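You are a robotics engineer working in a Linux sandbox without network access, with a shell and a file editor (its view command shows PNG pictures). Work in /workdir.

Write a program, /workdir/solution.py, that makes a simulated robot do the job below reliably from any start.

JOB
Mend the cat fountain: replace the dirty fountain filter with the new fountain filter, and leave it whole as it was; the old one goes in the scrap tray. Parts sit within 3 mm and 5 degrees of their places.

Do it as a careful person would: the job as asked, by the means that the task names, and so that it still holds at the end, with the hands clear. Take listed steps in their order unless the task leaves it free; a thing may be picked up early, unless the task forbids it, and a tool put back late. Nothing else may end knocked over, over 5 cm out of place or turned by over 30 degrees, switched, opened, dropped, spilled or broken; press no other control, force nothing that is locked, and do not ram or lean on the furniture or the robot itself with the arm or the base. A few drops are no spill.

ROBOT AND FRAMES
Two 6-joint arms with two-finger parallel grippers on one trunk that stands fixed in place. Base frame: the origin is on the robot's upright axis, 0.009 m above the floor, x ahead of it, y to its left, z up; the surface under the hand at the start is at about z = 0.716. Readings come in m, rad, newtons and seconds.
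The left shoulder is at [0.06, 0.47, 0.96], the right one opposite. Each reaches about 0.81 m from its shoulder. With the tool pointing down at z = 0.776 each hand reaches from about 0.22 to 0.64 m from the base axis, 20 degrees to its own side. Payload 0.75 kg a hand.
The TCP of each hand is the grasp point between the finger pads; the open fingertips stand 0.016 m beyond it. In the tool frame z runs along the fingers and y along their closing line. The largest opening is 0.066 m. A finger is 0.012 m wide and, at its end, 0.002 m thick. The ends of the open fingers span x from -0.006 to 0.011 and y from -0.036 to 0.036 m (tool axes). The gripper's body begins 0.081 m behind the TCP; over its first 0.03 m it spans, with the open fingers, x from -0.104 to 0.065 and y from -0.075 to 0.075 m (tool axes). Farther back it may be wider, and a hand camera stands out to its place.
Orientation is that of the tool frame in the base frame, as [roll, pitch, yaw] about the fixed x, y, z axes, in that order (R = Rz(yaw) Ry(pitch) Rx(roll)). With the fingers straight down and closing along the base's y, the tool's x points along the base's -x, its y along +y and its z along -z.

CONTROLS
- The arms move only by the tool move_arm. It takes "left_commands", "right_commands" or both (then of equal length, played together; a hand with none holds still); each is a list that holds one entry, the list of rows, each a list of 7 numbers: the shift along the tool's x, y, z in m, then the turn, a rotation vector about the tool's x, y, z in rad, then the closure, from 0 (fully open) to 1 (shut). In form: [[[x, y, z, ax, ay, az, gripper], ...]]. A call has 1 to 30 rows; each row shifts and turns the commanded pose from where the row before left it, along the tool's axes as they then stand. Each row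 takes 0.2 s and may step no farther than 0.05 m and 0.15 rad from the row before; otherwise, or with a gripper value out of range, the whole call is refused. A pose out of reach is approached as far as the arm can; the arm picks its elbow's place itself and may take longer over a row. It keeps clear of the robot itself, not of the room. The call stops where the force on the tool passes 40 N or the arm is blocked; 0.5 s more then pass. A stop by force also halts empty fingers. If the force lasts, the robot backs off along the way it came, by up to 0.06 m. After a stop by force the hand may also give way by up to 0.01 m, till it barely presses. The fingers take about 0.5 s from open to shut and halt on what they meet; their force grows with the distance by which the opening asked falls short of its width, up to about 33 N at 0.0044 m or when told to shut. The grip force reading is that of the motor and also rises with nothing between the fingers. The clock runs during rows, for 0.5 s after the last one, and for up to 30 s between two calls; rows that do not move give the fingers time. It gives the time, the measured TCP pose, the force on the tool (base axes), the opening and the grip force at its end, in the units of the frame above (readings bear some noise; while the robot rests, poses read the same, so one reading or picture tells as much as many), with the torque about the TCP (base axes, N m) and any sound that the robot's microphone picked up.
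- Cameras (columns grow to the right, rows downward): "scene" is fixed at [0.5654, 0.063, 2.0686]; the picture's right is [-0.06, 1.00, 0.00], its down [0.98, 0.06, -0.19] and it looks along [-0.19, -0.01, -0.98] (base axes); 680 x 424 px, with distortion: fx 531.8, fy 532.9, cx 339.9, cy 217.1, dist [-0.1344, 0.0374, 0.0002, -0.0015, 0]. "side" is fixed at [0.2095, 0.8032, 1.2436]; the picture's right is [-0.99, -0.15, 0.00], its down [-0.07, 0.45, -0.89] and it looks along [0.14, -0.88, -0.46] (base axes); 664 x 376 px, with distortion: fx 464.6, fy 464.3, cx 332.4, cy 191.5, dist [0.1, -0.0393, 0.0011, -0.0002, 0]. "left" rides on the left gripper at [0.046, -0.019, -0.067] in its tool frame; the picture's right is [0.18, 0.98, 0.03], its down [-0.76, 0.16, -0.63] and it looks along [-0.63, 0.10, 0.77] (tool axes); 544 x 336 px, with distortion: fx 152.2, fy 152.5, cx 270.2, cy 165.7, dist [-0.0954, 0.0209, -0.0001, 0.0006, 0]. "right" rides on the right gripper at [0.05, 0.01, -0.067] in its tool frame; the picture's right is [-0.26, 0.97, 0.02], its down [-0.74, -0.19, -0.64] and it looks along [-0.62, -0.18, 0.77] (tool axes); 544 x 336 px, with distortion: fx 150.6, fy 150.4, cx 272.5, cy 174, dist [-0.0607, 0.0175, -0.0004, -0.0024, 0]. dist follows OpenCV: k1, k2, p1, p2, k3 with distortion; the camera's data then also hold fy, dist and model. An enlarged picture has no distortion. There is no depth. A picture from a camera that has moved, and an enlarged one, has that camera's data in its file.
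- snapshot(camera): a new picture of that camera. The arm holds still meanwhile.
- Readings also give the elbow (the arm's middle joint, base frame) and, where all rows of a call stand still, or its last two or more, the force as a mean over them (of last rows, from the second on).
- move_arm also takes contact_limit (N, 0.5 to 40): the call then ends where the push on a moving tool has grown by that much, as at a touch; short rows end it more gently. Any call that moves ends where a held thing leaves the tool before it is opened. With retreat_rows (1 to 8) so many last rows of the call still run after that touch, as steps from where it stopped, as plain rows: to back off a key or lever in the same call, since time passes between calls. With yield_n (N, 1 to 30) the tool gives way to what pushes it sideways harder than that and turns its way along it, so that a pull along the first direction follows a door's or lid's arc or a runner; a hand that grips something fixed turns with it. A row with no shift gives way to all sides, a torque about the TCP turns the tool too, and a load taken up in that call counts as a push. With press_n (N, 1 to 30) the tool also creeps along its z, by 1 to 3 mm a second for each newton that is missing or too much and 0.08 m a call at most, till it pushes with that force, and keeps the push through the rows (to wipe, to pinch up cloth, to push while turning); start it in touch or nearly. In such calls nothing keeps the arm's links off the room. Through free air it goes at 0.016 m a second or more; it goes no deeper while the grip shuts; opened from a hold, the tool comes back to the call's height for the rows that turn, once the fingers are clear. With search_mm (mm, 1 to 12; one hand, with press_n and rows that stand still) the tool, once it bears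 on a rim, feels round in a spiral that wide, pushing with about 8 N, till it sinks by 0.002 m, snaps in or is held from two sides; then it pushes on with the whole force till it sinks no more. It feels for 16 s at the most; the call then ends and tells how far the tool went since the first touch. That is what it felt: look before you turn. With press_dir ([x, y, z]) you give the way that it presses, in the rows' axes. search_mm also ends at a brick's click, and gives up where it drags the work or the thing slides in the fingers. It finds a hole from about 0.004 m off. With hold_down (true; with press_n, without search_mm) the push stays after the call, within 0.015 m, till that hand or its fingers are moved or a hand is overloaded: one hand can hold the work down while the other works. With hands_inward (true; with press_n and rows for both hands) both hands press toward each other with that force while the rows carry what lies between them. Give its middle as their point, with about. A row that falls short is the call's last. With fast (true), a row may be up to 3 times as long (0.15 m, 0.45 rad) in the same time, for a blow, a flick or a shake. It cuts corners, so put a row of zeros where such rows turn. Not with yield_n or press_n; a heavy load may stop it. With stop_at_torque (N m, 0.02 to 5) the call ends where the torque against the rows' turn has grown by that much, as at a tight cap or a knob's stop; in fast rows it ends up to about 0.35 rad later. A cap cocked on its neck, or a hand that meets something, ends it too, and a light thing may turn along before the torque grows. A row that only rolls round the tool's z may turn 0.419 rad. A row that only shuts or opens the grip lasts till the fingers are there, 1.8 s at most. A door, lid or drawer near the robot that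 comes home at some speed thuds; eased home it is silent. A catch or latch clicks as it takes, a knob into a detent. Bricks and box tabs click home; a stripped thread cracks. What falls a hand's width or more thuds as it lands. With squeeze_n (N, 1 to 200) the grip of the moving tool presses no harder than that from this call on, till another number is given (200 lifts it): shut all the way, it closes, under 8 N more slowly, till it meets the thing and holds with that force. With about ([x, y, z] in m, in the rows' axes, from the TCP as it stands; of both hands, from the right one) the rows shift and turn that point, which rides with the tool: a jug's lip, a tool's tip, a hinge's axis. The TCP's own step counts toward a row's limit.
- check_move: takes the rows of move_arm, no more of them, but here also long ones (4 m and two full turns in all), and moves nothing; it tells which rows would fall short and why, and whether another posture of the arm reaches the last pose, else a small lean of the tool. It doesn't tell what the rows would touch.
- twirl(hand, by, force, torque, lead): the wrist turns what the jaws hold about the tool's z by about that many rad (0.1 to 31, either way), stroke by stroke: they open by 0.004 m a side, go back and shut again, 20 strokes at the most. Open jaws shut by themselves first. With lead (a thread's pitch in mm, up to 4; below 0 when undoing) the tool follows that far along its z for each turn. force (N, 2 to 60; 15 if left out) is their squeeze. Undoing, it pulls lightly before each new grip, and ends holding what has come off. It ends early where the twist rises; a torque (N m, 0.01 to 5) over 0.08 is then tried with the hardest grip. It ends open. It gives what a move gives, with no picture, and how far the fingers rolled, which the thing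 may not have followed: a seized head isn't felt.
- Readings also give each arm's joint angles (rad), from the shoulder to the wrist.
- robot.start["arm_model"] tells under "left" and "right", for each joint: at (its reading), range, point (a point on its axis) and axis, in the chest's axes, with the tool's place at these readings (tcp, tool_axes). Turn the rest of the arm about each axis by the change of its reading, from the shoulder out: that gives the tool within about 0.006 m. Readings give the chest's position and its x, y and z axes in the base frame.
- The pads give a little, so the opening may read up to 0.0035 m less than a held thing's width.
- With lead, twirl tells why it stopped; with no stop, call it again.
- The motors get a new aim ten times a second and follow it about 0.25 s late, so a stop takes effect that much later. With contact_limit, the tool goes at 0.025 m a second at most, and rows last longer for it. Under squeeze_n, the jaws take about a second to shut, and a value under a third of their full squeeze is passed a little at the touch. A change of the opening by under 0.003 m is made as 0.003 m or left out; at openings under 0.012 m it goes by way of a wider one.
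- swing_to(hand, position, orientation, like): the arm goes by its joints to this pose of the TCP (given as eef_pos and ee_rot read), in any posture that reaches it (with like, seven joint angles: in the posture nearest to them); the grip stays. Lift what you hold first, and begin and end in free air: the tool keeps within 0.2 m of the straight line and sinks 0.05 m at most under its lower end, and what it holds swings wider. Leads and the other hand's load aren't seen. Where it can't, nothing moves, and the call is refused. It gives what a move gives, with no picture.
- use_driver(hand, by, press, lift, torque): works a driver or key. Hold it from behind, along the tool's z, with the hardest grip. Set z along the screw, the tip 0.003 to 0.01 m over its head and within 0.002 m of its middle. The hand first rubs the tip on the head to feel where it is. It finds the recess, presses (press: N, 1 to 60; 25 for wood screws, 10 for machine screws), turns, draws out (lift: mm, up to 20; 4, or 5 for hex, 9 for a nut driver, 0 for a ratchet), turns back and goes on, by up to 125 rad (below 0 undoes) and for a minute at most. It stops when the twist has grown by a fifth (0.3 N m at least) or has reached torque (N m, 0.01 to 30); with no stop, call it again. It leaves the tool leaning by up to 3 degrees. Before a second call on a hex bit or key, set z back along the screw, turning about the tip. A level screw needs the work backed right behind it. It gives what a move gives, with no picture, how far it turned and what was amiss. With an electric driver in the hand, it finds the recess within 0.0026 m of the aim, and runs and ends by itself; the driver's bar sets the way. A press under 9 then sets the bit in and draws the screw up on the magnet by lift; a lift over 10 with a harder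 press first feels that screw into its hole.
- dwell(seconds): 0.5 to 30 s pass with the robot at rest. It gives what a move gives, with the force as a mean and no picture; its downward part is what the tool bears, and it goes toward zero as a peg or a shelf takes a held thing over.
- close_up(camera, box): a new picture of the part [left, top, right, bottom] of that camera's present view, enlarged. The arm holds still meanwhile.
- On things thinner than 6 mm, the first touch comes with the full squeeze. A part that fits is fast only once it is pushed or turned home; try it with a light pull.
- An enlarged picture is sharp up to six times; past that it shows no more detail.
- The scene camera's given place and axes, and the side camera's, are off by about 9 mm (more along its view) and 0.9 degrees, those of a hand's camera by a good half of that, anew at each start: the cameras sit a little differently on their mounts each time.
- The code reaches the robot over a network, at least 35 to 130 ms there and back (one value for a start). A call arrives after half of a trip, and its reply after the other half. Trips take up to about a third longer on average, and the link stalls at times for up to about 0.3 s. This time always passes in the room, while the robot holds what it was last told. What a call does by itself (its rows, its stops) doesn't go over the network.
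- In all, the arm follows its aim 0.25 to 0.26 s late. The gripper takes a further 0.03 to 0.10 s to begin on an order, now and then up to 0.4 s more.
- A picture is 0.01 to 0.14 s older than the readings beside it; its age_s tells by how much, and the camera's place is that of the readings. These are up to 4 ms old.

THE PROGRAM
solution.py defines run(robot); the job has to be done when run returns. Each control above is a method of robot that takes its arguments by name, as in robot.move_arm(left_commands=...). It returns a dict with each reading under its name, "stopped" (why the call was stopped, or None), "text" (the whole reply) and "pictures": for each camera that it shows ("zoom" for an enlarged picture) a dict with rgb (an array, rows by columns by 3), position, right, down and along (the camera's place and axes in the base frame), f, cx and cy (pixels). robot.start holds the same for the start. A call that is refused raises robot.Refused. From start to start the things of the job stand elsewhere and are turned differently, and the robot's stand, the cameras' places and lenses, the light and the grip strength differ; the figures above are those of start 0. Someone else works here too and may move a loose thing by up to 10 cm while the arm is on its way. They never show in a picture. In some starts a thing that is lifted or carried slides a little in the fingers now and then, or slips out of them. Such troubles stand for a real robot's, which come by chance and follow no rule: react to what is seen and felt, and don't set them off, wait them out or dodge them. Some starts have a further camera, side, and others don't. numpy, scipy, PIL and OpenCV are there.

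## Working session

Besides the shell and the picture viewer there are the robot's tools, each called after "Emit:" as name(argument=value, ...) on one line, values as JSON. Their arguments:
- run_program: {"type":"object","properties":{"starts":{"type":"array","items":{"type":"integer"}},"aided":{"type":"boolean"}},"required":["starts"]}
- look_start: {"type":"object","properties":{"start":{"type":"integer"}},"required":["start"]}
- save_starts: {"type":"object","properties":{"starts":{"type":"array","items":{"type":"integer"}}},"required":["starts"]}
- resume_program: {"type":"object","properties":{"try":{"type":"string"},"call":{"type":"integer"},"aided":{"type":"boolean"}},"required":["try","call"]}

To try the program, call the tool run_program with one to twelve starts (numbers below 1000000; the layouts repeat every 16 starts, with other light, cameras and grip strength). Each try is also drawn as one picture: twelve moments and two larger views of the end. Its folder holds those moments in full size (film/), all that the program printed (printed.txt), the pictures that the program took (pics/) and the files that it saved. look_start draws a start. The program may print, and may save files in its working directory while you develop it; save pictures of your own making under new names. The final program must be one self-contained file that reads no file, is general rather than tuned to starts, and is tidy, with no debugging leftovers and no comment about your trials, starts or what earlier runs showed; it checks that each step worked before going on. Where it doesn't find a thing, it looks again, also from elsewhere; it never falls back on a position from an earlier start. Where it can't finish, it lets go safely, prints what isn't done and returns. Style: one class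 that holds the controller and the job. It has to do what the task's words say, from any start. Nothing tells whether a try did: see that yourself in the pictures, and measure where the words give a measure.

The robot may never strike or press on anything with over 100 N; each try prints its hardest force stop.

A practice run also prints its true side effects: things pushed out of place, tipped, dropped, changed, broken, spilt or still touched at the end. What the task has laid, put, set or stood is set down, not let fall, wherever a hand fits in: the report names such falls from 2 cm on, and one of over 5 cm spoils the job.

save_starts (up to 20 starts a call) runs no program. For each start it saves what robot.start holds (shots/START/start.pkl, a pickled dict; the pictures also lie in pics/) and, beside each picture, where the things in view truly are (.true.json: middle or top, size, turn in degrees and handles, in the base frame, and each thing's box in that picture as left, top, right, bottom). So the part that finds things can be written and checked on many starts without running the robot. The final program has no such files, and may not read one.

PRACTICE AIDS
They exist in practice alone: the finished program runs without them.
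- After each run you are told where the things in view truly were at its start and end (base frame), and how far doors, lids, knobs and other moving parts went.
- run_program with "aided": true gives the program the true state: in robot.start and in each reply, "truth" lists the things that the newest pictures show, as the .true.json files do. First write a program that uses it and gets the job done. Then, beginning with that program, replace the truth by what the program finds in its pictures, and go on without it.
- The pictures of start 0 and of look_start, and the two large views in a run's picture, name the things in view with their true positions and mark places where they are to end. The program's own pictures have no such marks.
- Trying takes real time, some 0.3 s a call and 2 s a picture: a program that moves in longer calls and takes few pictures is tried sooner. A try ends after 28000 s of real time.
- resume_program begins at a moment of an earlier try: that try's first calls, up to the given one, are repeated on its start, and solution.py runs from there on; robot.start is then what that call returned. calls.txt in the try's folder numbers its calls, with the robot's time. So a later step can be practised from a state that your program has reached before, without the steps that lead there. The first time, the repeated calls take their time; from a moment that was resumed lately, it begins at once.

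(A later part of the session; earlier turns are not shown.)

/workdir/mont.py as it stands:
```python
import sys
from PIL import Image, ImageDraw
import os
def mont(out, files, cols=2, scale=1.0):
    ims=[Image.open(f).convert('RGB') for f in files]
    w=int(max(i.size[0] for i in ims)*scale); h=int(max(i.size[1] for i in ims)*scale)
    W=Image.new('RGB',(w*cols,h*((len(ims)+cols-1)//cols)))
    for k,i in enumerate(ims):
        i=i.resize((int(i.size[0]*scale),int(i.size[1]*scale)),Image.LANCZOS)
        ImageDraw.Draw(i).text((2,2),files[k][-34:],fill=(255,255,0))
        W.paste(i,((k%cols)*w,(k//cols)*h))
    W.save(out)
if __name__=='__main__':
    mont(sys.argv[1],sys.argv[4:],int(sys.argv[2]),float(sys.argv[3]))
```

```bash
cd /workdir && for s in 5 1 6; do tail -n +3 runs/009_start$s/log.txt | tr -s ' ' | cut -c1-200; echo; done; python3 mont.py v/a.png 3 .8 $(for s in 5 1 6; do ls runs/009_start$s/pics/*zoom.png | tail -2| head -1; done)
```

```text
13.3 [ 1.1 0.5 1.3 2.9 -1. 0.6]
14.5 mv r by [ -3.4 2.2 -27.3] err [-0.4 -0.8 -2.6] 0.5 F [2.4 3.3 6.3] w 66.1 
14.5 see 2 0.96 [-3.1 0.5 -4.1] [2.2 1.2 0. ]
18.1 [ 1.3 0.2 2. 2.2 -0.5 1.4]
18.1 see 3 0.68 [ 2.7 -5.5 -0.5] [ 1.2 -0. 0. ]
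20.0 jaws l w 30.0 0.1 moved [-0.5 -0.3 -0.3] F [-1.9 13.4 0.1] 
21.6 mv l by [ 35.6 -34. -79.7] err [-4.5 2.7 7.1] 0.4 F [-4.8 12.5 7. ] w 30.0 
22.8 mv l by [ 4.5 -2.7 -19.1] err [-4.2 2.2 20. ] 0.2 F [-1.9 3. 4.9] w 30.0 
24.2 mv l by [ 4.2 -2.2 -23. ] err [-4.6 1.2 24. ] 0.4 F [-2.9 3.7 5.8] w 30.0 
25.9 mv l by [ 4.6 -1.2 -27. ] err [-5.1 0.6 26.6] 0.5 F [-3.5 5.8 4.7] w 30.0 
27.7 mv l by [ 5.1 -0.6 -31.6] err [-6.1 -0.3 32.8] 1.0 F [-1.6 0.3 5.4] w 30.0 
29.5 mv l by [ 6.1 0.3 -39.8] err [-5.7 -0.6 41.4] 1.2 F [-0.2 -3.6 5. ] w 30.0 
31.5 mv l by [ 5.7 0.6 -51.4] err [-9.8 -2.5 50.6] 1.9 F [-1.1 -1.9 4.4] w 30.0 
33.3 mv r by [ -2.5 1.4 -40.9] err [-0.8 0.2 -1.2] 0.3 F [2.8 4.4 6.4] w 66.1 
33.3 see 4 0.93 [-0.2 0.2 0. ] [2.2 1.3 0. ]
34.8 mv r by [ 0.6 -0.1 -18.8] err [-0.7 0.2 -0.5] 0.1 F [1.7 4.4 5.2] w 66.1 
34.8 see 5 0.92 [-0.4 -0.2 -0.1] [ 2.2 1.3 -0. ]
36.1 mv r by [ 0.3 -0.4 0.4] err [-0.2 0.5 -0.7] 0.2 F [10.5 18.6 -4.1] w 66.1 
37.8 jaws r w 53.2 28.8 moved [ 0.1 -0.2 0.2] F [ 5.5 8.3 -1.4] 
37.8 flower ('centre', [0.355, -0.015, 0.832]) ('yaw', -110.0) ('tilt', 0) basin [0.355, -0.015, 0.774] -110.0 0
39.0 mv r by [0. 0. 5.] err [-1.1 -1.7 -5.1] 0.9 F [-1.4 -4.4 -8.2] w 53.2 
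40.3 mv r by [ 1.1 1.7 10.1] err [-1.8 -2.5 -9.6] 1.4 F [ -3.2 -5.4 -10.8] w 53.2 
41.5 mv r by [ 1.8 2.5 14.6] err [ -2.7 -4.4 -13.6] 2.0 F [ -4.2 -8.2 -13.5] w 53.2 
42.9 mv r by [ 2.7 4.4 18.6] err [ -3.3 -5.1 -18.1] 2.5 F [ -2.7 -5. -16.1] w 53.2 
44.3 mv r by [ 3.3 5.1 23.1] err [ -4.4 -5.8 -23. ] 2.8 F [ -0.5 -1.6 -22.7] w 53.2 
45.9 mv r by [ 4.4 5.8 28. ] err [ -4.5 -6.3 -26.1] 3.3 F [ -0.1 -1. -24.7] w 53.2 
47.8 mv r by [ 4.5 6.3 31.1] err [ -4.5 -6.2 -28.9] 3.7 F [ 0.6 1.2 -26.3] w 53.2 
47.8 ['time: 47.8']
47.8 flower ('centre', [0.35, -0.021, 0.837]) ('yaw', -110.0) ('tilt', 2) basin [0.35, -0.024, 0.779] -110.0 2

12.0 [ 0.8 0.3 1.6 2.9 -1. 0.7]
13.2 mv r by [ -2.3 2.8 -29.2] err [-0.4 -0.8 -0.9] 0.4 F [2.4 2.6 5.7] w 65.9 
13.2 see 2 0.83 [-1.6 -0.4 -1.9] [ 2.2 -0.3 0. ]
17.0 [ 1.2 0.7 1.3 2.6 -0.7 0.9]
17.0 see 3 0.81 [-4.2 -1.8 1. ] [1.7 1.2 0. ]
18.3 jaws l w 30.0 0.0 moved [-0.3 -0.3 0.1] F [-0.4 -1.2 2.8] 
19.9 mv l by [ 28.3 -29. -72.9] err [-1.3 -2.1 -1.4] 0.3 F [-7.5 16.7 5.5] w 30.0 
21.1 mv l by [ 1.3 2.1 -10.6] err [-0.8 -2.1 3.2] 0.7 F [-0.2 -3.1 8.5] w 30.0 
22.0 mv l by [ 0.8 2.1 -6.2] err [-0.1 -2.2 6.3] 0.9 F [-1.5 -1.7 8.6] w 29.7 
23.3 mv l by [ 0.1 2.2 -9.3] err [-0.1 -2.3 9. ] 0.9 F [-5.5 10.3 10.5] w 30.0 
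24.5 mv l by [ 0.1 2.3 -14. ] err [ 1.2 -4.1 14.2] 1.5 F [-5.5 8.1 13.2] w 30.2 
25.8 mv l by [ -1.2 4.1 -21.2] err [ 2. -4.7 20.7] 2.0 F [-5.6 7.8 17.3] w 30.2 
27.4 mv l by [ -2. 4.7 -30.7] err [ 4.7 -10.1 30.9] 3.1 F [-8.8 19.1 20.4] w 30.5 
29.3 mv r by [ -1. 0.3 -40.6] err [ 0.5 -0.5 0.3] 0.3 F [-1.3 -3.2 6.5] w 65.6 
29.3 see 4 0.83 [-0.3 0.5 0.1] [ 2.8 0.1 -0. ]
30.8 mv r by [ -0.8 1. -20.2] err [2.4 1.7 5.9] 1.4 F [ 4.3 0.2 12.1] w 65.9 
30.8 see 5 0.80 [ 0.3 -0.1 -0.1] [ 2.8 0. -0. ]
32.0 mv r by [-2. -1.8 -6. ] err [1.7 0.1 3.2] 1.9 F [6.9 5.4 9.6] w 65.9 
33.7 jaws r w 52.9 33.0 moved [-0.1 0. -0.3] F [5.3 4.7 9.3] 
33.7 flower ('centre', [0.435, -0.15, 0.833]) ('yaw', -90.0) ('tilt', 0) basin [0.435, -0.15, 0.775] -90.0 0
34.7 mv r by [0. 0. 5.] err [-1.7 -2.4 -4.1] 2.2 F [ -6.1 -7.8 -17.1] w 52.9 
35.9 mv r by [1.7 2.4 9.1] err [-1.2 -2.4 -4.7] 1.3 F [ -1.2 -4.5 -10. ] w 52.9 
35.9 ['time: 35.9', 'heard: pop']
35.9 flower ('centre', [0.433, -0.153, 0.838]) ('yaw', -89.0) ('tilt', 2) basin [0.433, -0.153, 0.775] -92.0 0

12.0 [ 0.8 0.1 1.9 2.9 -0.9 0.7]
13.2 mv l by [ -2.6 -2.5 -30.3] err [-0.4 -0.4 0.1] 0.3 F [ 2.1 -1.2 6.3] w 66.1 
13.2 see 2 0.94 [ 3.9 -1.1 -2.1] [ 0.6 -0.2 0. ]
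17.1 [ 1.3 0.7 1.1 2.6 -0.8 0.8]
17.1 see 3 0.63 [ 2.4 -10.9 -5. ] [-3.4 -3.1 0. ]
18.4 jaws r w 30.0 0.0 moved [-0.4 0.5 0.7] F [ -6.3 -24.2 -2. ] 
20.0 mv r by [ 31.9 19.7 -79.7] err [-2. 1.7 -3.5] 0.4 F [ -7.8 -23.2 3.8] w 30.0 
21.2 mv r by [ 2. -1.7 -8.5] err [-0.6 2.9 4.5] 0.3 F [ 1.8 12.3 8.4] w 30.0 
22.4 mv r by [ 0.6 -2.9 -7.5] err [-0.1 4. 7.4] 1.2 F [ 2. 15.4 11. ] w 30.2 
23.6 mv r by [ 0.1 -4. -10.4] err [-0.1 3.8 10.4] 1.2 F [ 2.9 14.7 8.1] w 29.7 
24.8 mv r by [ 0.1 -3.8 -15.4] err [ 0.8 5. 15.1] 2.0 F [ -5.8 -10.7 12.3] w 30.0 
26.1 mv r by [ -0.8 -5. -22.1] err [ 2.3 6.5 21.9] 2.2 F [ -5.2 -11. 13.2] w 30.2 
27.9 mv r by [ -2.3 -6.5 -31.9] err [ 3.4 8.1 31.8] 3.3 F [ -6.9 -19.2 19.3] w 30.2 
29.7 mv l by [ 4.7 -0.4 -41.6] err [-0.4 -1.7 -0.8] 0.0 F [ 0.8 -2.8 6.5] w 66.1 
29.7 see 4 0.87 [0.4 0.2 0.2] [-0. -0. 0.]
31.1 mv l by [ 0.8 1.9 -19. ] err [ 0.1 -0.2 3.6] 0.8 F [ 0.4 1.1 10. ] w 66.1 
31.1 see 5 0.84 [ 0. 0.5 -0.3] [ 0. -0.1 0. ]
32.4 mv l by [-0. 0.6 -4. ] err [-0.1 0.1 1.5] 0.4 F [-11. 14.4 2.2] w 66.1 
33.6 jaws l w 53.2 33.1 moved [ 0. -0.2 -0.1] F [-4.4 5.9 7.9] 
33.6 flower ('centre', [0.377, 0.204, 0.842]) ('yaw', -73.0) ('tilt', 0) basin [0.377, 0.204, 0.784] -74.0 0
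34.6 mv l by [0. 0. 5.] err [-1.3 0.8 -4.6] 0.9 F [ -7.1 8.1 -16.9] w 53.2 
35.8 mv l by [ 1.3 -0.8 9.6] err [-2.3 1.3 -9.7] 1.4 F [ -0.6 1.4 -20.5] w 53.2 
37.0 mv l by [ 2.3 -1.3 14.7] err [-1.9 1.6 -8.2] 1.9 F [ -5.1 4.8 -14. ] w 53.2 
37.0 ['time: 37.0', 'heard: pop']
37.0 flower ('centre', [0.375, 0.206, 0.85]) ('yaw', -73.0) ('tilt', 3) basin [0.374, 0.207, 0.784] -70.0 0
```

View /workdir/v/a.png

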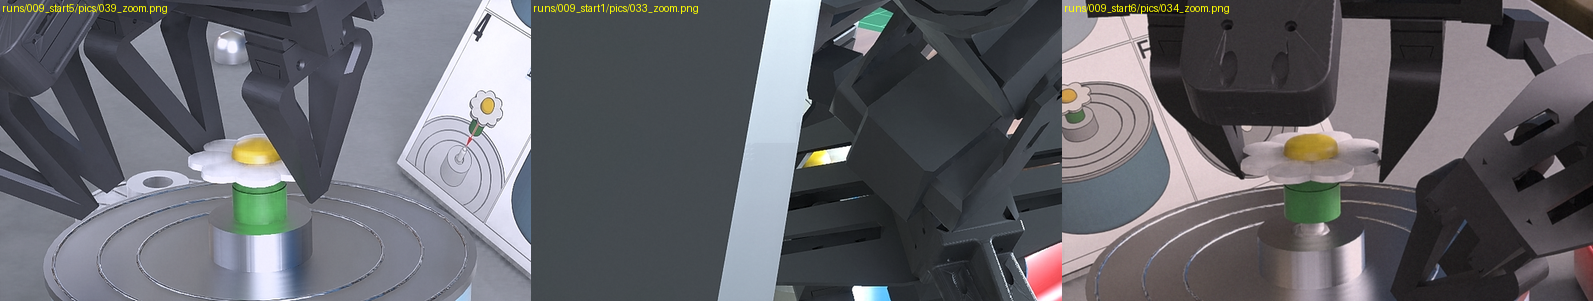

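```bash
cd /workdir && ls -la . src runs v 2>/dev/null | head -100 && cat src/00_head.py src/10_shapes.py
```

```text
.:
total 51132
drwxr-xr-x  8 agent agent     4096 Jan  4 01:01 .
drwxr-xr-x 22 root  root      4096 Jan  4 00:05 ..
-rw-r--r--  1 agent agent      512 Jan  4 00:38 an1.py
-rw-r--r--  1 agent agent     1021 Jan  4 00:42 an2.py
-rw-r--r--  1 agent agent     4348 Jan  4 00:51 an3.py
-rw-r--r--  1 agent agent      714 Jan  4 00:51 an4.py
-rw-r--r--  1 agent agent      922 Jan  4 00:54 an5.py
-rw-r--r--  1 agent agent     1614 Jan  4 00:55 an6.py
-rw-r--r--  1 agent agent     1297 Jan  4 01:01 an7.py
-rw-r--r--  1 agent agent     3101 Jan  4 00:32 base0.py
-rw-r--r--  1 agent agent     2728 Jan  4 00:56 dev.py
-rw-r--r--  1 agent agent      803 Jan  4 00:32 e1.py
-rw-r--r--  1 agent agent      362 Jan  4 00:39 e2.py
-rw-r--r--  1 agent agent     1408 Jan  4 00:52 e3.py
-rw-r--r--  1 agent agent     2232 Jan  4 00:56 e4.py
-rw-r--r--  1 agent agent     1590 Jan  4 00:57 e5.py
-rw-r--r--  1 agent agent      862 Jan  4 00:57 e5h.py
-rw-r--r--  1 agent agent     1958 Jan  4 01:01 e6.py
-rw-r--r--  1 agent agent     1188 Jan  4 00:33 kin.py
-rw-r--r--  1 agent agent      631 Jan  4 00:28 mont.py
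-rw-r--r--  1 agent agent      937 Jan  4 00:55 off.py
drwxr-xr-x  2 agent agent     4096 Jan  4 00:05 pics
-rw-r--r--  1 agent agent     1016 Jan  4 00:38 plot.py
drwxr-xr-x 25 agent agent     4096 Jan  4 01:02 runs
drwxr-xr-x 18 agent agent     4096 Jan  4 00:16 shots
-rw-r--r--  1 agent agent      560 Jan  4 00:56 show.py
-rw-r--r--  1 agent agent    29561 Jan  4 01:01 solution.py
drwxr-xr-x  2 agent agent     4096 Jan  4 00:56 src
drwxr-xr-x  3 agent agent     4096 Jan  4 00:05 start0
-rw-r--r--  1 agent agent 13057172 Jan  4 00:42 tips.pkl
drwxr-xr-x  2 agent agent     4096 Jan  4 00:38 v
-rw-r--r--  1 agent agent 39142295 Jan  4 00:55 whole.pkl

runs:
total 100
drwxr-xr-x 25 agent agent 4096 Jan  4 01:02 .
drwxr-xr-x  8 agent agent 4096 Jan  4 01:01 ..
drwxr-xr-x  4 agent agent 4096 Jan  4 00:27 002_start9
drwxr-xr-x  4 agent agent 4096 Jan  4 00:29 003_start9
drwxr-xr-x  4 agent agent 4096 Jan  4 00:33 004_start5
drwxr-xr-x  4 agent agent 4096 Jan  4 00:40 005_start16
drwxr-xr-x  4 agent agent 4096 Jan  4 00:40 005_start17
drwxr-xr-x  4 agent agent 4096 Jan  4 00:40 005_start18
drwxr-xr-x  4 agent agent 4096 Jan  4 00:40 005_start19
drwxr-xr-x  4 agent agent 4096 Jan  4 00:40 005_start22
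drwxr-xr-x  4 agent agent 4096 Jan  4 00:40 005_start23
drwxr-xr-x  4 agent agent 4096 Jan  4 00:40 005_start26
drwxr-xr-x  4 agent agent 4096 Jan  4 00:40 005_start27
drwxr-xr-x  4 agent agent 4096 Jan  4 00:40 005_start28
drwxr-xr-x  4 agent agent 4096 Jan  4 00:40 005_start29
drwxr-xr-x  4 agent agent 4096 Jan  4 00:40 005_start30
drwxr-xr-x  4 agent agent 4096 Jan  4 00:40 005_start31
drwxr-xr-x  4 agent agent 4096 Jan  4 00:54 006_start0
drwxr-xr-x  4 agent agent 4096 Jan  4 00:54 006_start2
drwxr-xr-x  4 agent agent 4096 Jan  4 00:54 006_start5
drwxr-xr-x  4 agent agent 4096 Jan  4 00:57 007_start5
drwxr-xr-x  4 agent agent 4096 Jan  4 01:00 008_start15
drwxr-xr-x  4 agent agent 4096 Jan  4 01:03 009_start1
drwxr-xr-x  4 agent agent 4096 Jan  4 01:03 009_start5
drwxr-xr-x  4 agent agent 4096 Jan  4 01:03 009_start6

src:
total 40
drwxr-xr-x 2 agent agent  4096 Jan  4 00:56 .
drwxr-xr-x 8 agent agent  4096 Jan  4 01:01 ..
-rw-r--r-- 1 agent agent  3398 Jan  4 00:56 00_head.py
-rw-r--r-- 1 agent agent   813 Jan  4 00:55 10_shapes.py
-rw-r--r-- 1 agent agent  6776 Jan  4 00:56 20_motion.py
-rw-r--r-- 1 agent agent 13888 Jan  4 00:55 30_vision.py

v:
total 7124
drwxr-xr-x 2 agent agent    4096 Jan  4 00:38 .
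drwxr-xr-x 8 agent agent    4096 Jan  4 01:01 ..
-rw-r--r-- 1 agent agent  671648 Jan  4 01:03 a.png
-rw-r--r-- 1 agent agent  145543 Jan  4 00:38 b.png
-rw-r--r-- 1 agent agent 1719316 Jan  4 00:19 scene0.png
-rw-r--r-- 1 agent agent 1657212 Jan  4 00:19 scene1.png
-rw-r--r-- 1 agent agent 1563537 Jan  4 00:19 scene2.png
-rw-r--r-- 1 agent agent 1519853 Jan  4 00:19 scene3.png
"""Replace the filter of a cat fountain and put the fountain together again.

The flower spout and the cover are lifted off and parked on the table, the dirty
filter goes into the scrap tray, and the new filter, the cover and the spout go
onto the riser pipe.  Every grasp and every fit is steered by matching the outline
of the part to a picture of the hand's own camera.  Units are m, rad, N and s.
"""
from types import SimpleNamespace as Record

import cv2
import numpy as np
from scipy import ndimage
from scipy.spatial.transform import Rotation

UP = np.array([0.0, 0.0, 1.0])
HANDS = ("left", "right")
JOINTS = [0, 1, 3, 4, 5, 6]             # the readings that belong to moving joints
ANY, BRIGHT, DARK, RIDGE = 0, 1, -1, 2  # how an edge looks on its inner side

# The three straight edges that bound an open fingertip, in the tool frame.
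FINGER_EDGES = 1e-3 * np.array([[[14.1, 44.44, -8.0], [9.19, 34.28, 16.0]],
                                [[9.2, 33.0, 16.0], [-0.2, 33.0, 16.0]],
                                [[-0.19, 32.11, 16.0], [-13.05, 35.62, -20.0]]])
FULL_OPENING = 0.066


def turn(vector):
    """Rotation matrix of a rotation vector."""
    return cv2.Rodrigues(np.asarray(vector, float))[0]


def turn_vector(matrix):
    return Rotation.from_matrix(matrix).as_rotvec()


def unit(vector):
    return vector / (np.linalg.norm(vector, axis=-1, keepdims=True) + 1e-12)


def turn_onto(a, b):
    """The least rotation that takes direction a to direction b."""
    axis = np.cross(a, b)
    return turn(unit(axis) * np.arctan2(np.linalg.norm(axis), a @ b))


def heading(angle):
    """Level unit vector(s)."""
    return np.stack([np.cos(angle), np.sin(angle), np.zeros_like(angle)], -1)


def apart(a, b):
    """Level distance."""
    return np.linalg.norm(np.asarray(a)[..., :2] - np.asarray(b)[..., :2], axis=-1)


def wrap(angle, period=2 * np.pi):
    return (angle + period / 2) % period - period / 2


def arc(radius, height, look, count, centre=(0, 0, 0), middle=0.0, span=2 * np.pi):
    """Outline rows (point, outward normal, look) along a level arc given in mm."""
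    normals = heading(middle + span * ((np.arange(count) + 0.5) / count - 0.5))
    points = 1e-3 * (np.asarray(centre) + radius * normals + height * UP)
    return np.column_stack([points, normals, np.full(count, look)])


def square(half, height, look, count):
    """Outline rows along the straight sides of a level square given in mm."""
    normals = np.repeat(heading(np.arange(4) * np.pi / 2), count, axis=0)
    along = np.tile(np.linspace(-0.8, 0.8, count), 4)[:, None] * np.cross(UP, normals)
    points = 1e-3 * (half * (normals + along) + height * UP)
    return np.column_stack([points, normals, np.full(4 * count, look)])


def shape(edges, discs, period=0.0):
    """Edges to look for, and level rings (inner, outer, height in mm) that hide things."""
    rows = np.vstack(edges)
    return Record(points=rows[:, :3], normals=rows[:, 3:6], looks=rows[:, 6].astype(int),
                  discs=1e-3 * np.array(discs, float).reshape(-1, 3), period=period)


def attitude(azimuth, lean):
    """Tool rotation with the camera toward azimuth and the fingers leaning out that way."""
    x = heading(azimuth) * np.cos(lean) + UP * np.sin(lean)
    z = heading(azimuth) * np.sin(lean) - UP * np.cos(lean)
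    return np.column_stack([x, np.cross(z, x), z])


Trouble = RuntimeError


def cover_edges(z):
    return [arc(88, z + 10, ANY, 70), arc(84, z + 10, RIDGE, 70),
            arc(66, z + 10, RIDGE, 60), arc(50, z + 10, RIDGE, 50)]


def flower_edges(z):
    petals = [arc(8.9, z + 27, BRIGHT, 11, 18.5 * heading(a), a, 2.2) for a in np.arange(8) * np.pi / 4]
    return petals + [arc(10.8, z + 28.5, ANY, 36)]


FLOWER = shape(flower_edges(0), [(0, 27.5, 27)], np.pi / 4)
COVER = shape(cover_edges(0) + [arc(21, 26, ANY, 40), arc(7.8, 26, ANY, 30)], [(0, 88, 10), (0, 21, 18), (0, 21, 26)])
FILTER = shape([arc(43, 12, ANY, 90), arc(16, 27, ANY, 40), arc(7.8, 27, DARK, 30)], [(0, 43, 12), (0, 16, 27)])
WHOLE = shape(cover_edges(69) + flower_edges(96), [(0, 21, 95), (0, 11, 108), (0, 27.5, 123)], np.pi / 4)
TRAY = shape([square(65, 30, ANY, 30)], [], np.pi / 2)


class FountainMender:
```

```bash
cd /workdir && cat src/20_motion.py src/30_vision.py
```

```text
    """Controller of both arms and the job that they do."""

    def __init__(self, robot):
        self.robot = robot
        self.readings = dict(robot.start)
        self.scene_shift = np.zeros(3)
        self.arms = {name: self.make_arm(name) for name in HANDS}

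    # ------------------------------------------------------------------ kinematics

    def make_arm(self, name):
        start = self.robot.start
        model, chest = start["arm_model"][name], np.array(start["chest position"])
        arm = Record(name=name, zero=np.array(model["at"])[JOINTS], limits=np.array(model["range"])[JOINTS],
                     pivots=np.array(model["point"])[JOINTS] + chest, axes=unit(np.array(model["axis"])[JOINTS]),
                     tcp=np.array(model["tcp"]) + chest,
                     tool_axes=Rotation.from_matrix(np.array(model["tool_axes"]).T).as_matrix(),
                     skew=np.eye(3),         # turns the tool as read into the tool as seen
                     trim=np.zeros((3, 6)),  # learnt lag of each joint, by its way of moving
                     closure=0.0, load=None)
        arm.shoulder = arm.pivots[1]
        position, rotation = arm.aim = self.read_pose(arm)
        camera = start["pictures"][name]
        arm.eye = rotation.T @ (np.array(camera["position"]) - position)
        arm.eye_axes = np.array([camera[key] for key in ("right", "down", "along")]) @ rotation
        return arm

    def read_pose(self, arm):
        return (np.array(self.readings[arm.name + "_eef_pos"]),
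                Rotation.from_euler("xyz", self.readings[arm.name + "_ee_rot"]).as_matrix())

    def tool_pose(self, arm):
        position, rotation = self.read_pose(arm)
        return position, arm.skew @ rotation

    def joints(self, arm):
        return np.array(self.readings[arm.name + "_joint angles"])[JOINTS]

    def opening(self, arm):
        return self.readings[arm.name + "_gripper_width"]

    def force(self, arm):
        return np.array(self.readings[arm.name + "_contact_force"])

    @staticmethod
    def forward(arm, joints):
        """Tool position, tool rotation and Jacobian."""
        rotation, shift, axes, pivots = np.eye(3), np.zeros(3), [], []
        for axis, pivot, angle in zip(arm.axes, arm.pivots, joints - arm.zero):
            axes.append(rotation @ axis)
            pivots.append(rotation @ pivot + shift)
            rotation = rotation @ turn(axis * angle)
            shift = pivots[-1] - rotation @ pivot
        position = rotation @ arm.tcp + shift
        jacobian = np.hstack([np.cross(axes, position - np.array(pivots)), axes]).T
        return position, rotation @ arm.tool_axes, jacobian

    def inverse(self, arm, position, rotation, joints):
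        """The joint angles for a pose that are next to the given ones, or None."""
        for _ in range(40):
            at, axes, jacobian = self.forward(arm, joints)
            miss = np.r_[position - at, cv2.Rodrigues(rotation @ axes.T)[0].ravel()]
            if np.abs(miss).max() < 2e-5:
                return joints
            step = np.linalg.solve(jacobian.T @ jacobian + 1e-6 * np.eye(6), jacobian.T @ miss)
            joints = joints + step * min(1.0, 0.4 / np.abs(step).max())
        return None

    # ------------------------------------------------------------------ motion

    def send(self, arm, poses, **options):
        """Command the tool through poses; True if nothing stopped it."""
        rows, trail = [], [arm.aim]
        for position, rotation in poses:
            start, axes = trail[-1]
            shift, twist = position - start, turn_vector(axes.T @ rotation)
            pieces = int(max(np.linalg.norm(shift) / 0.048, np.linalg.norm(twist) / 0.145)) + 1
            for k in range(1, pieces + 1):
                rows.append([float(v) for v in (*(trail[-1][1].T @ shift / pieces), *(twist / pieces), arm.closure)])
                trail.append((start + shift * k / pieces, axes @ turn(twist * k / pieces)))
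        for first in range(0, len(rows), 30):
            self.readings.update(self.robot.move_arm(**{arm.name + "_commands": [rows[first:first + 30]]}, **options))
            if self.readings["stopped"]:
                arm.aim = self.read_pose(arm)
                return False
        arm.aim = trail[-1]
        return True

    def lag(self, arm, joints, ways):
        """How far the joints rest from their command, through sag and through friction."""
        lever = apart(self.forward(arm, joints)[0], arm.shoulder)
        sag = 1e-3 * np.array([0, 45 * lever, 7, 1, 1.5, 0])
        friction = 1e-3 * np.array([2.7, 7 + 26 * lever, 10, 3.5, 5, 3.5])
        return sag - ways * friction + arm.trim[ways, np.arange(6)]

    def move(self, arm, position, rotation=None, speed=0.12, free=True):
        """Go straight to a pose, leading each joint by its lag; in free air the lag is learnt."""
        start, axes = self.read_pose(arm)
        twist = np.zeros(3) if rotation is None else turn_vector(axes.T @ arm.skew.T @ rotation)
        count = int(max(np.linalg.norm(position - start) / (0.2 * speed), np.linalg.norm(twist) / 0.09)) + 1
        shares = np.linspace(0, 1, count + 1)
        path = [self.joints(arm)]
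        for share in shares - 0.1 * np.sin(2 * np.pi * shares):
            path.append(self.inverse(arm, start + share * (position - start), axes @ turn(share * twist), path[-1]))
            if path[-1] is None:
                raise Trouble(f"the {arm.name} hand cannot reach {np.round(position, 2)}")
        path = np.array(path[1:])
        ways = (np.sign(np.diff(path, axis=0)) * (np.ptp(path, axis=0) > 0.0008)).astype(int)
        poses = [self.forward(arm, joints - self.lag(arm, joints, way))[:2]
                 for joints, way in zip(path, [ways[0], *ways])]
        if not self.send(arm, poses):
            return False
        reached = self.inverse(arm, *self.read_pose(arm), path[-1])
        if free and reached is not None:
            arm.trim[ways[-1], np.arange(6)] += 0.5 * np.abs(ways[-1]) * np.clip(reached - path[-1], -0.006, 0.006)
            arm.trim = np.clip(arm.trim, -0.012, 0.012)
        return True

    def set_jaws(self, arm, opening):
        arm.closure = float(np.clip(1 - opening / FULL_OPENING, 0, 1))
        return self.send(arm, [arm.aim] * 2)

    def swing(self, arm, position, rotation, joints):
        """Go by the joints to a pose in free air, in the posture nearest to the given one."""
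        self.readings.update(self.robot.swing_to(
            hand=arm.name, position=position.tolist(), like=np.insert(joints, 2, 0.0).tolist(),
            orientation=Rotation.from_matrix(rotation).as_euler("xyz").tolist()))
        arm.aim = self.read_pose(arm) if self.readings["stopped"] else (position, rotation)

    # ------------------------------------------------------------------ cameras

    @staticmethod
    def project(view, points):
        """Pixels of points; those that the lens cannot see get pixels far outside."""
        local = (np.asarray(points) - view.place) @ view.axes.T
        depth = np.maximum(local[..., 2], 1e-4)
        x, y = local[..., 0] / depth, local[..., 1] / depth
        r2 = np.minimum(x * x + y * y, 50.0)
        k1, k2, p1, p2, _ = view.dist
        scale = 1 + r2 * (k1 + k2 * r2)
        u = view.cx + view.f * (x * scale + 2 * p1 * x * y + p2 * (r2 + 2 * x * x))
        v = view.cy + view.fy * (y * scale + 2 * p2 * x * y + p1 * (r2 + 2 * y * y))
        sound = (r2 < 8) & (1 + r2 * (3 * k1 + 5 * k2 * r2) > 0.1)
        return np.where(sound[..., None], np.stack([u, v], -1), -1e4)

    @staticmethod
    def in_frame(view, pixels, margin=2):
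        size = np.array(view.rgb.shape[1::-1])
        return np.all((pixels >= margin) & (pixels <= size - 1 - margin), axis=-1)

    @staticmethod
    def sample(image, pixels):
        """Colours at an array of pixels."""
        grid = pixels.reshape(len(pixels), -1, 2).astype(np.float32)
        values = cv2.remap(image, grid, None, cv2.INTER_LINEAR, borderMode=cv2.BORDER_REPLICATE)
        return values.reshape(pixels.shape[:-1] + image.shape[2:])

    def make_view(self, camera, picture):
        """A picture with the best known pose of its camera, and what stands in its way."""
        view = Record(camera=camera, rgb=picture["rgb"].astype(np.float32),
                      f=picture["f"], fy=picture.get("fy", picture["f"]),
                      cx=picture["cx"], cy=picture["cy"], dist=picture.get("dist", np.zeros(5)),
                      place=np.array(picture["position"], float), fingers=[], screens=[],
                      axes=np.array([picture[key] for key in ("right", "down", "along")], float))
        if camera in HANDS:
            arm = self.arms[camera]
            position, rotation = self.tool_pose(arm)
            view.place, view.axes = position + rotation @ arm.eye, arm.eye_axes @ rotation.T
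            for side in (1, -1):
                ends = self.finger_edges(arm, side) - arm.eye
                view.fingers.append(side * unit(np.cross(ends[:, 0], ends[:, 1])) @ rotation.T)
        else:
            view.place += self.scene_shift
        return view

    def look(self, camera, points=None):
        """A new view: the whole picture, or an enlargement that holds the given points."""
        if points is not None:
            whole = self.make_view(camera, self.robot.start["pictures"][camera])
            pixels = self.project(whole, points)
            pixels = pixels[self.in_frame(whole, pixels, -60)]
            if len(pixels):
                size = np.array(whole.rgb.shape[1::-1])
                half = np.clip(np.ptp(pixels, axis=0) * 0.53 + 4, size / 12, size / 2)
                middle = np.clip((pixels.min(0) + pixels.max(0)) / 2, half, size - half)
                box = [int(value) for value in (*(middle - half), *(middle + half))]
                return self.make_view(camera, self.robot.close_up(camera=camera, box=box)["pictures"]["zoom"])
        return self.make_view(camera, self.robot.snapshot(camera=camera)["pictures"][camera])

    def finger_edges(self, arm, side):
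        closed_by = (FULL_OPENING - self.opening(arm)) / 2
        return (FINGER_EDGES - [0, closed_by, 0]) * [1, side, 1]

    def in_sight(self, view, points, screens=()):
        """Which points are in the picture and hidden by neither fingers nor parts."""
        seen = self.in_frame(view, self.project(view, points))
        rays = unit(points - view.place)
        for planes in view.fingers:
            seen &= np.any(rays @ planes.T > 0.015, axis=-1)
        for form, (origin, rotation) in [*view.screens, *screens]:
            local, eye = (points - origin) @ rotation, (view.place - origin) @ rotation
            for inner, outer, height in form.discs:
                share = (height - local[..., 2]) / (eye[2] - local[..., 2])
                radius = apart(local + share[..., None] * (eye - local), (0, 0))
                behind = (local[..., 2] < height - 0.003) & (share > 0) & (share < 1)
                seen &= ~(behind & (radius > inner - 0.0004) & (radius < outer + 0.0015))
        return seen

    def calibrate_eye(self, arm):
        """Correct the place of a hand's camera by where it sees its own fingertips."""
        position, rotation = self.tool_pose(arm)
        edges = np.vstack([self.finger_edges(arm, 1), self.finger_edges(arm, -1)[:, ::-1]])
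        view = self.look(arm.name, position + (edges.reshape(-1, 3) * 1.3) @ rotation.T)
        view.place, view.axes, view.fingers = arm.eye, arm.eye_axes, []
        rows = []
        for a, b in edges:
            count = int(1200 * min(np.linalg.norm(b - a), 0.025))
            outward = unit(np.cross(a - arm.eye, b - arm.eye))
            rows += [[*(a + (b - a) * share), *outward, DARK] for share in np.linspace(0.08, 0.92, count)]
        tips = shape([rows], [])
        shifts = np.mgrid[-14:14.1:1, -14:14.1:1, -18:18.1:3].reshape(3, -1).T @ view.axes * 1e-3
        points = tips.points[::2] + shifts[:, None]
        light = np.log(cv2.GaussianBlur(view.rgb.max(2), (0, 0), 1.5) + 10)
        outside, inside = (self.sample(light, self.project(view, points + step * tips.normals[::2]))
                           for step in (0.001, -0.001))
        shift = shifts[np.clip(outside - inside, -0.1, 0.25).mean(1).argmax()]
        fit = self.fit(view, tips, (shift, np.eye(3)), [0.002] * 3 + [0.006] * 3, reach=0.0015)
        if fit.support < 0.6:
            return False
        shift, twist = fit.pose
        arm.eye, arm.eye_axes = twist.T @ (arm.eye - shift), arm.eye_axes @ twist
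        return True

    # ------------------------------------------------------------------ finding outlines

    def edge_profiles(self, view, form, pose, reach):
        """Edge strength across every visible outline point, within reach of it.

        Returns the strengths, their offsets in pixels, and how many pixels each
        point moves across its edge for a shift and a turn of the part."""
        origin, rotation = pose
        points = origin + form.points @ rotation.T
        seen = self.in_sight(view, points, [(form, pose)])
        if seen.sum() < 12:
            return None
        points, normals, looks = points[seen], form.normals[seen] @ rotation.T, form.looks[seen]
        pixels = self.project(view, points)
        level = np.abs(form.normals[seen, 2:]) < 1e-9
        tangents = np.cross(np.where(level, rotation[:, 2], unit(view.place - points)), normals)
        along = unit(self.project(view, points + 1e-5 * tangents) - pixels)
        across = along[:, ::-1] * [1, -1]
        across *= np.sign(np.sum(across * (self.project(view, points + 1e-5 * normals) - pixels), 1))[:, None]
        moves = [*np.eye(3), *(np.cross(axis, points - points.mean(0)) for axis in np.eye(3))]
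        slopes = np.column_stack([np.sum((self.project(view, points + 1e-5 * move) - pixels) * across, 1) / 1e-5
                                  for move in moves])
        scale = np.median(np.linalg.norm(slopes[:, :3], axis=1))
        span = max(3.0, reach * scale)
        step = max(0.25, span / 30)
        offsets = np.arange(-np.ceil(span / step), np.ceil(span / step) + 1) * step
        blur = max(0.7, 0.8 * step)
        grid = (pixels[:, None, None] + offsets[:, None, None] * across[:, None, None]
                + np.array([-1.5, 0, 1.5])[:, None] * along[:, None, None])
        colours = self.sample(cv2.GaussianBlur(view.rgb, (0, 0), blur), grid).mean(2)
        change = ndimage.gaussian_filter1d(colours, 0.5 * blur / step, axis=1, order=1, mode="nearest") * blur / step
        strength = np.sqrt(np.mean(change ** 2, axis=2))
        signed, ridge = np.abs(looks) == 1, looks == RIDGE
        strength[signed] = np.maximum(-looks[signed, None] * change[signed].mean(2), 0)
        strength[ridge] = 1.5 * ndimage.gaussian_filter1d(strength[ridge], max(1.3, 0.0006 * scale, 1.6 * blur) / step,
                                                          axis=1, mode="nearest")
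        return Record(strength=strength, offsets=offsets, step=step, slopes=slopes, scale=scale,
                      pivot=points.mean(0), seen=seen, pixels=pixels, across=across)

    @staticmethod
    def best_change(profiles, spread):
        """Cross-entropy search for the change of pose that lays most points on edges."""
        random = np.random.default_rng(0)
        worth = profiles.strength / (profiles.strength + 3.0)
        mean, covariance = np.zeros(6), np.diag(spread ** 2)
        for blur in (3.0, 2.5, 2.0, 1.5, 1.2, 1.0, 0.8, 0.6):
            table = ndimage.gaussian_filter1d(worth, blur, axis=1, mode="nearest")
            table[:, [0, -1]] = np.median(table, axis=1)[:, None]
            tries = random.multivariate_normal(mean, covariance, 900, method="cholesky")
            cells = np.rint((tries @ profiles.slopes.T - profiles.offsets[0]) / profiles.step).astype(int)
            scores = table[np.arange(len(table)), np.clip(cells, 0, table.shape[1] - 1)].mean(1)
            best = tries[np.argsort(0.002 * np.sum((tries / spread) ** 2, 1) - scores)[:40]]
            mean, covariance = best.mean(0), 1.5 * np.cov(best.T) + np.diag((0.02 * spread) ** 2)
        return best[:5].mean(0)

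    def fit(self, view, form, pose, spread, reach):
        """Refine a pose, known to within spread (shifts and turns), on a picture's edges."""
        spread = np.array(spread, float)
        result = Record(pose=pose, support=0.0, share=0.0)
        total = np.zeros(6)
        for stage, stage_reach in enumerate((reach, max(0.4 * reach, 0.001), 0.0012, 0.0008)):
            profiles = self.edge_profiles(view, form, pose, stage_reach)
            if profiles is None:
                return Record(pose=pose, support=0.0, share=0.0)
            if stage < 2:
                change = self.best_change(profiles, spread * ([1] * 6, [0.3] * 3 + [0.6] * 3)[stage])
            else:
                strength, slopes = profiles.strength, profiles.slopes
                peak = np.argmax(strength * (1 - 0.4 * (profiles.offsets / profiles.offsets[0]) ** 2), 1)
                height = strength[np.arange(len(peak)), peak]
                clear = (peak > 0) & (peak < strength.shape[1] - 1) & (height > 1.0 + 1.3 * strength.min(1))
                tolerance = max(0.6, 0.0003 * profiles.scale)
                change = np.zeros(6)
                for _ in range(8):
                    misses = profiles.offsets[peak] - slopes @ change
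                    weights = clear * height / (height + 4.0) / (1 + (misses / tolerance) ** 2) ** 2 / tolerance ** 2
                    information = slopes.T @ (slopes * weights[:, None]) + np.diag(spread ** -2.0)
                    change += np.linalg.solve(information, slopes.T @ (weights * misses) - (total + change) / spread ** 2)
                result.support = np.mean(clear & (np.abs(misses) < 1.3 * tolerance))
                result.share = profiles.seen.mean()
                result.doubt = np.sqrt(np.diag(np.linalg.inv(information)))
                result.dbg = (profiles, peak, clear, misses, tolerance)  # DEV
            total += change
            twist = turn(change[3:])
            pose = result.pose = (profiles.pivot + change[:3] + twist @ (pose[0] - profiles.pivot), twist @ pose[1])
        return result

    def search(self, view, form, centre, radius, rises=(0.0,), count=4):
        """The likeliest upright poses of a shape near centre, by matching edge directions."""
        cell = 0.002
        margin = int(apart(form.points, (0, 0)).max() / cell) + 2
        steps = np.arange(-int(radius / cell) - margin, int(radius / cell) + margin + 1) * cell
        plane = np.stack([*np.meshgrid(steps, steps), np.zeros((len(steps),) * 2)], -1) + centre
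        blur = max(0.3, 0.35 * cell * view.f / np.linalg.norm(centre - view.place))
        image = cv2.GaussianBlur(view.rgb, (0, 0), blur)
        heights = np.round(form.points[:, 2] / 0.004) * 0.004
        yaws = np.arange(0, form.period - 0.01, np.pi / 20) if form.period else [0.0]
        scores = np.zeros((len(rises), len(yaws), len(steps), len(steps)), np.float32)
        for i, rise in enumerate(rises):
            for height in np.unique(heights):
                points = plane + (rise + height) * UP
                flat = self.sample(image, self.project(view, points))
                dy, dx = np.gradient(flat, axis=(0, 1))
                xx, yy, xy = (cv2.GaussianBlur(term.mean(2), (0, 0), 0.7) for term in (dx * dx, dy * dy, dx * dy))
                gain = (self.in_sight(view, points) / (xx + yy + 12.0)).astype(np.float32)
                for j, yaw in enumerate(yaws):
                    spots = np.rint(form.points[heights == height] @ turn(yaw * UP).T / cell).astype(int) + margin
                    nx, ny, _ = turn(yaw * UP) @ form.normals[heights == height].T
                    for field, values in ((xx - yy, nx * nx - ny * ny), (2 * xy, 2 * nx * ny)):
                        kernel = np.zeros((2 * margin + 1,) * 2, np.float32)
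                        np.add.at(kernel, (spots[:, 1], spots[:, 0]), values / len(heights))
                        scores[i, j] += cv2.filter2D(field * gain, -1, kernel, borderType=cv2.BORDER_CONSTANT)
        scores[:, :, apart(plane, centre) > radius] = -1
        poses = []
        for _ in range(count):
            i, j, row, column = np.unravel_index(scores.argmax(), scores.shape)
            if scores[i, j, row, column] < 0.05:
                break
            poses.append((plane[row, column] + rises[i] * UP, turn(yaws[j] * UP)))
            scores[:, :, apart(plane, plane[row, column]) < 0.008] = -1
        return poses
```

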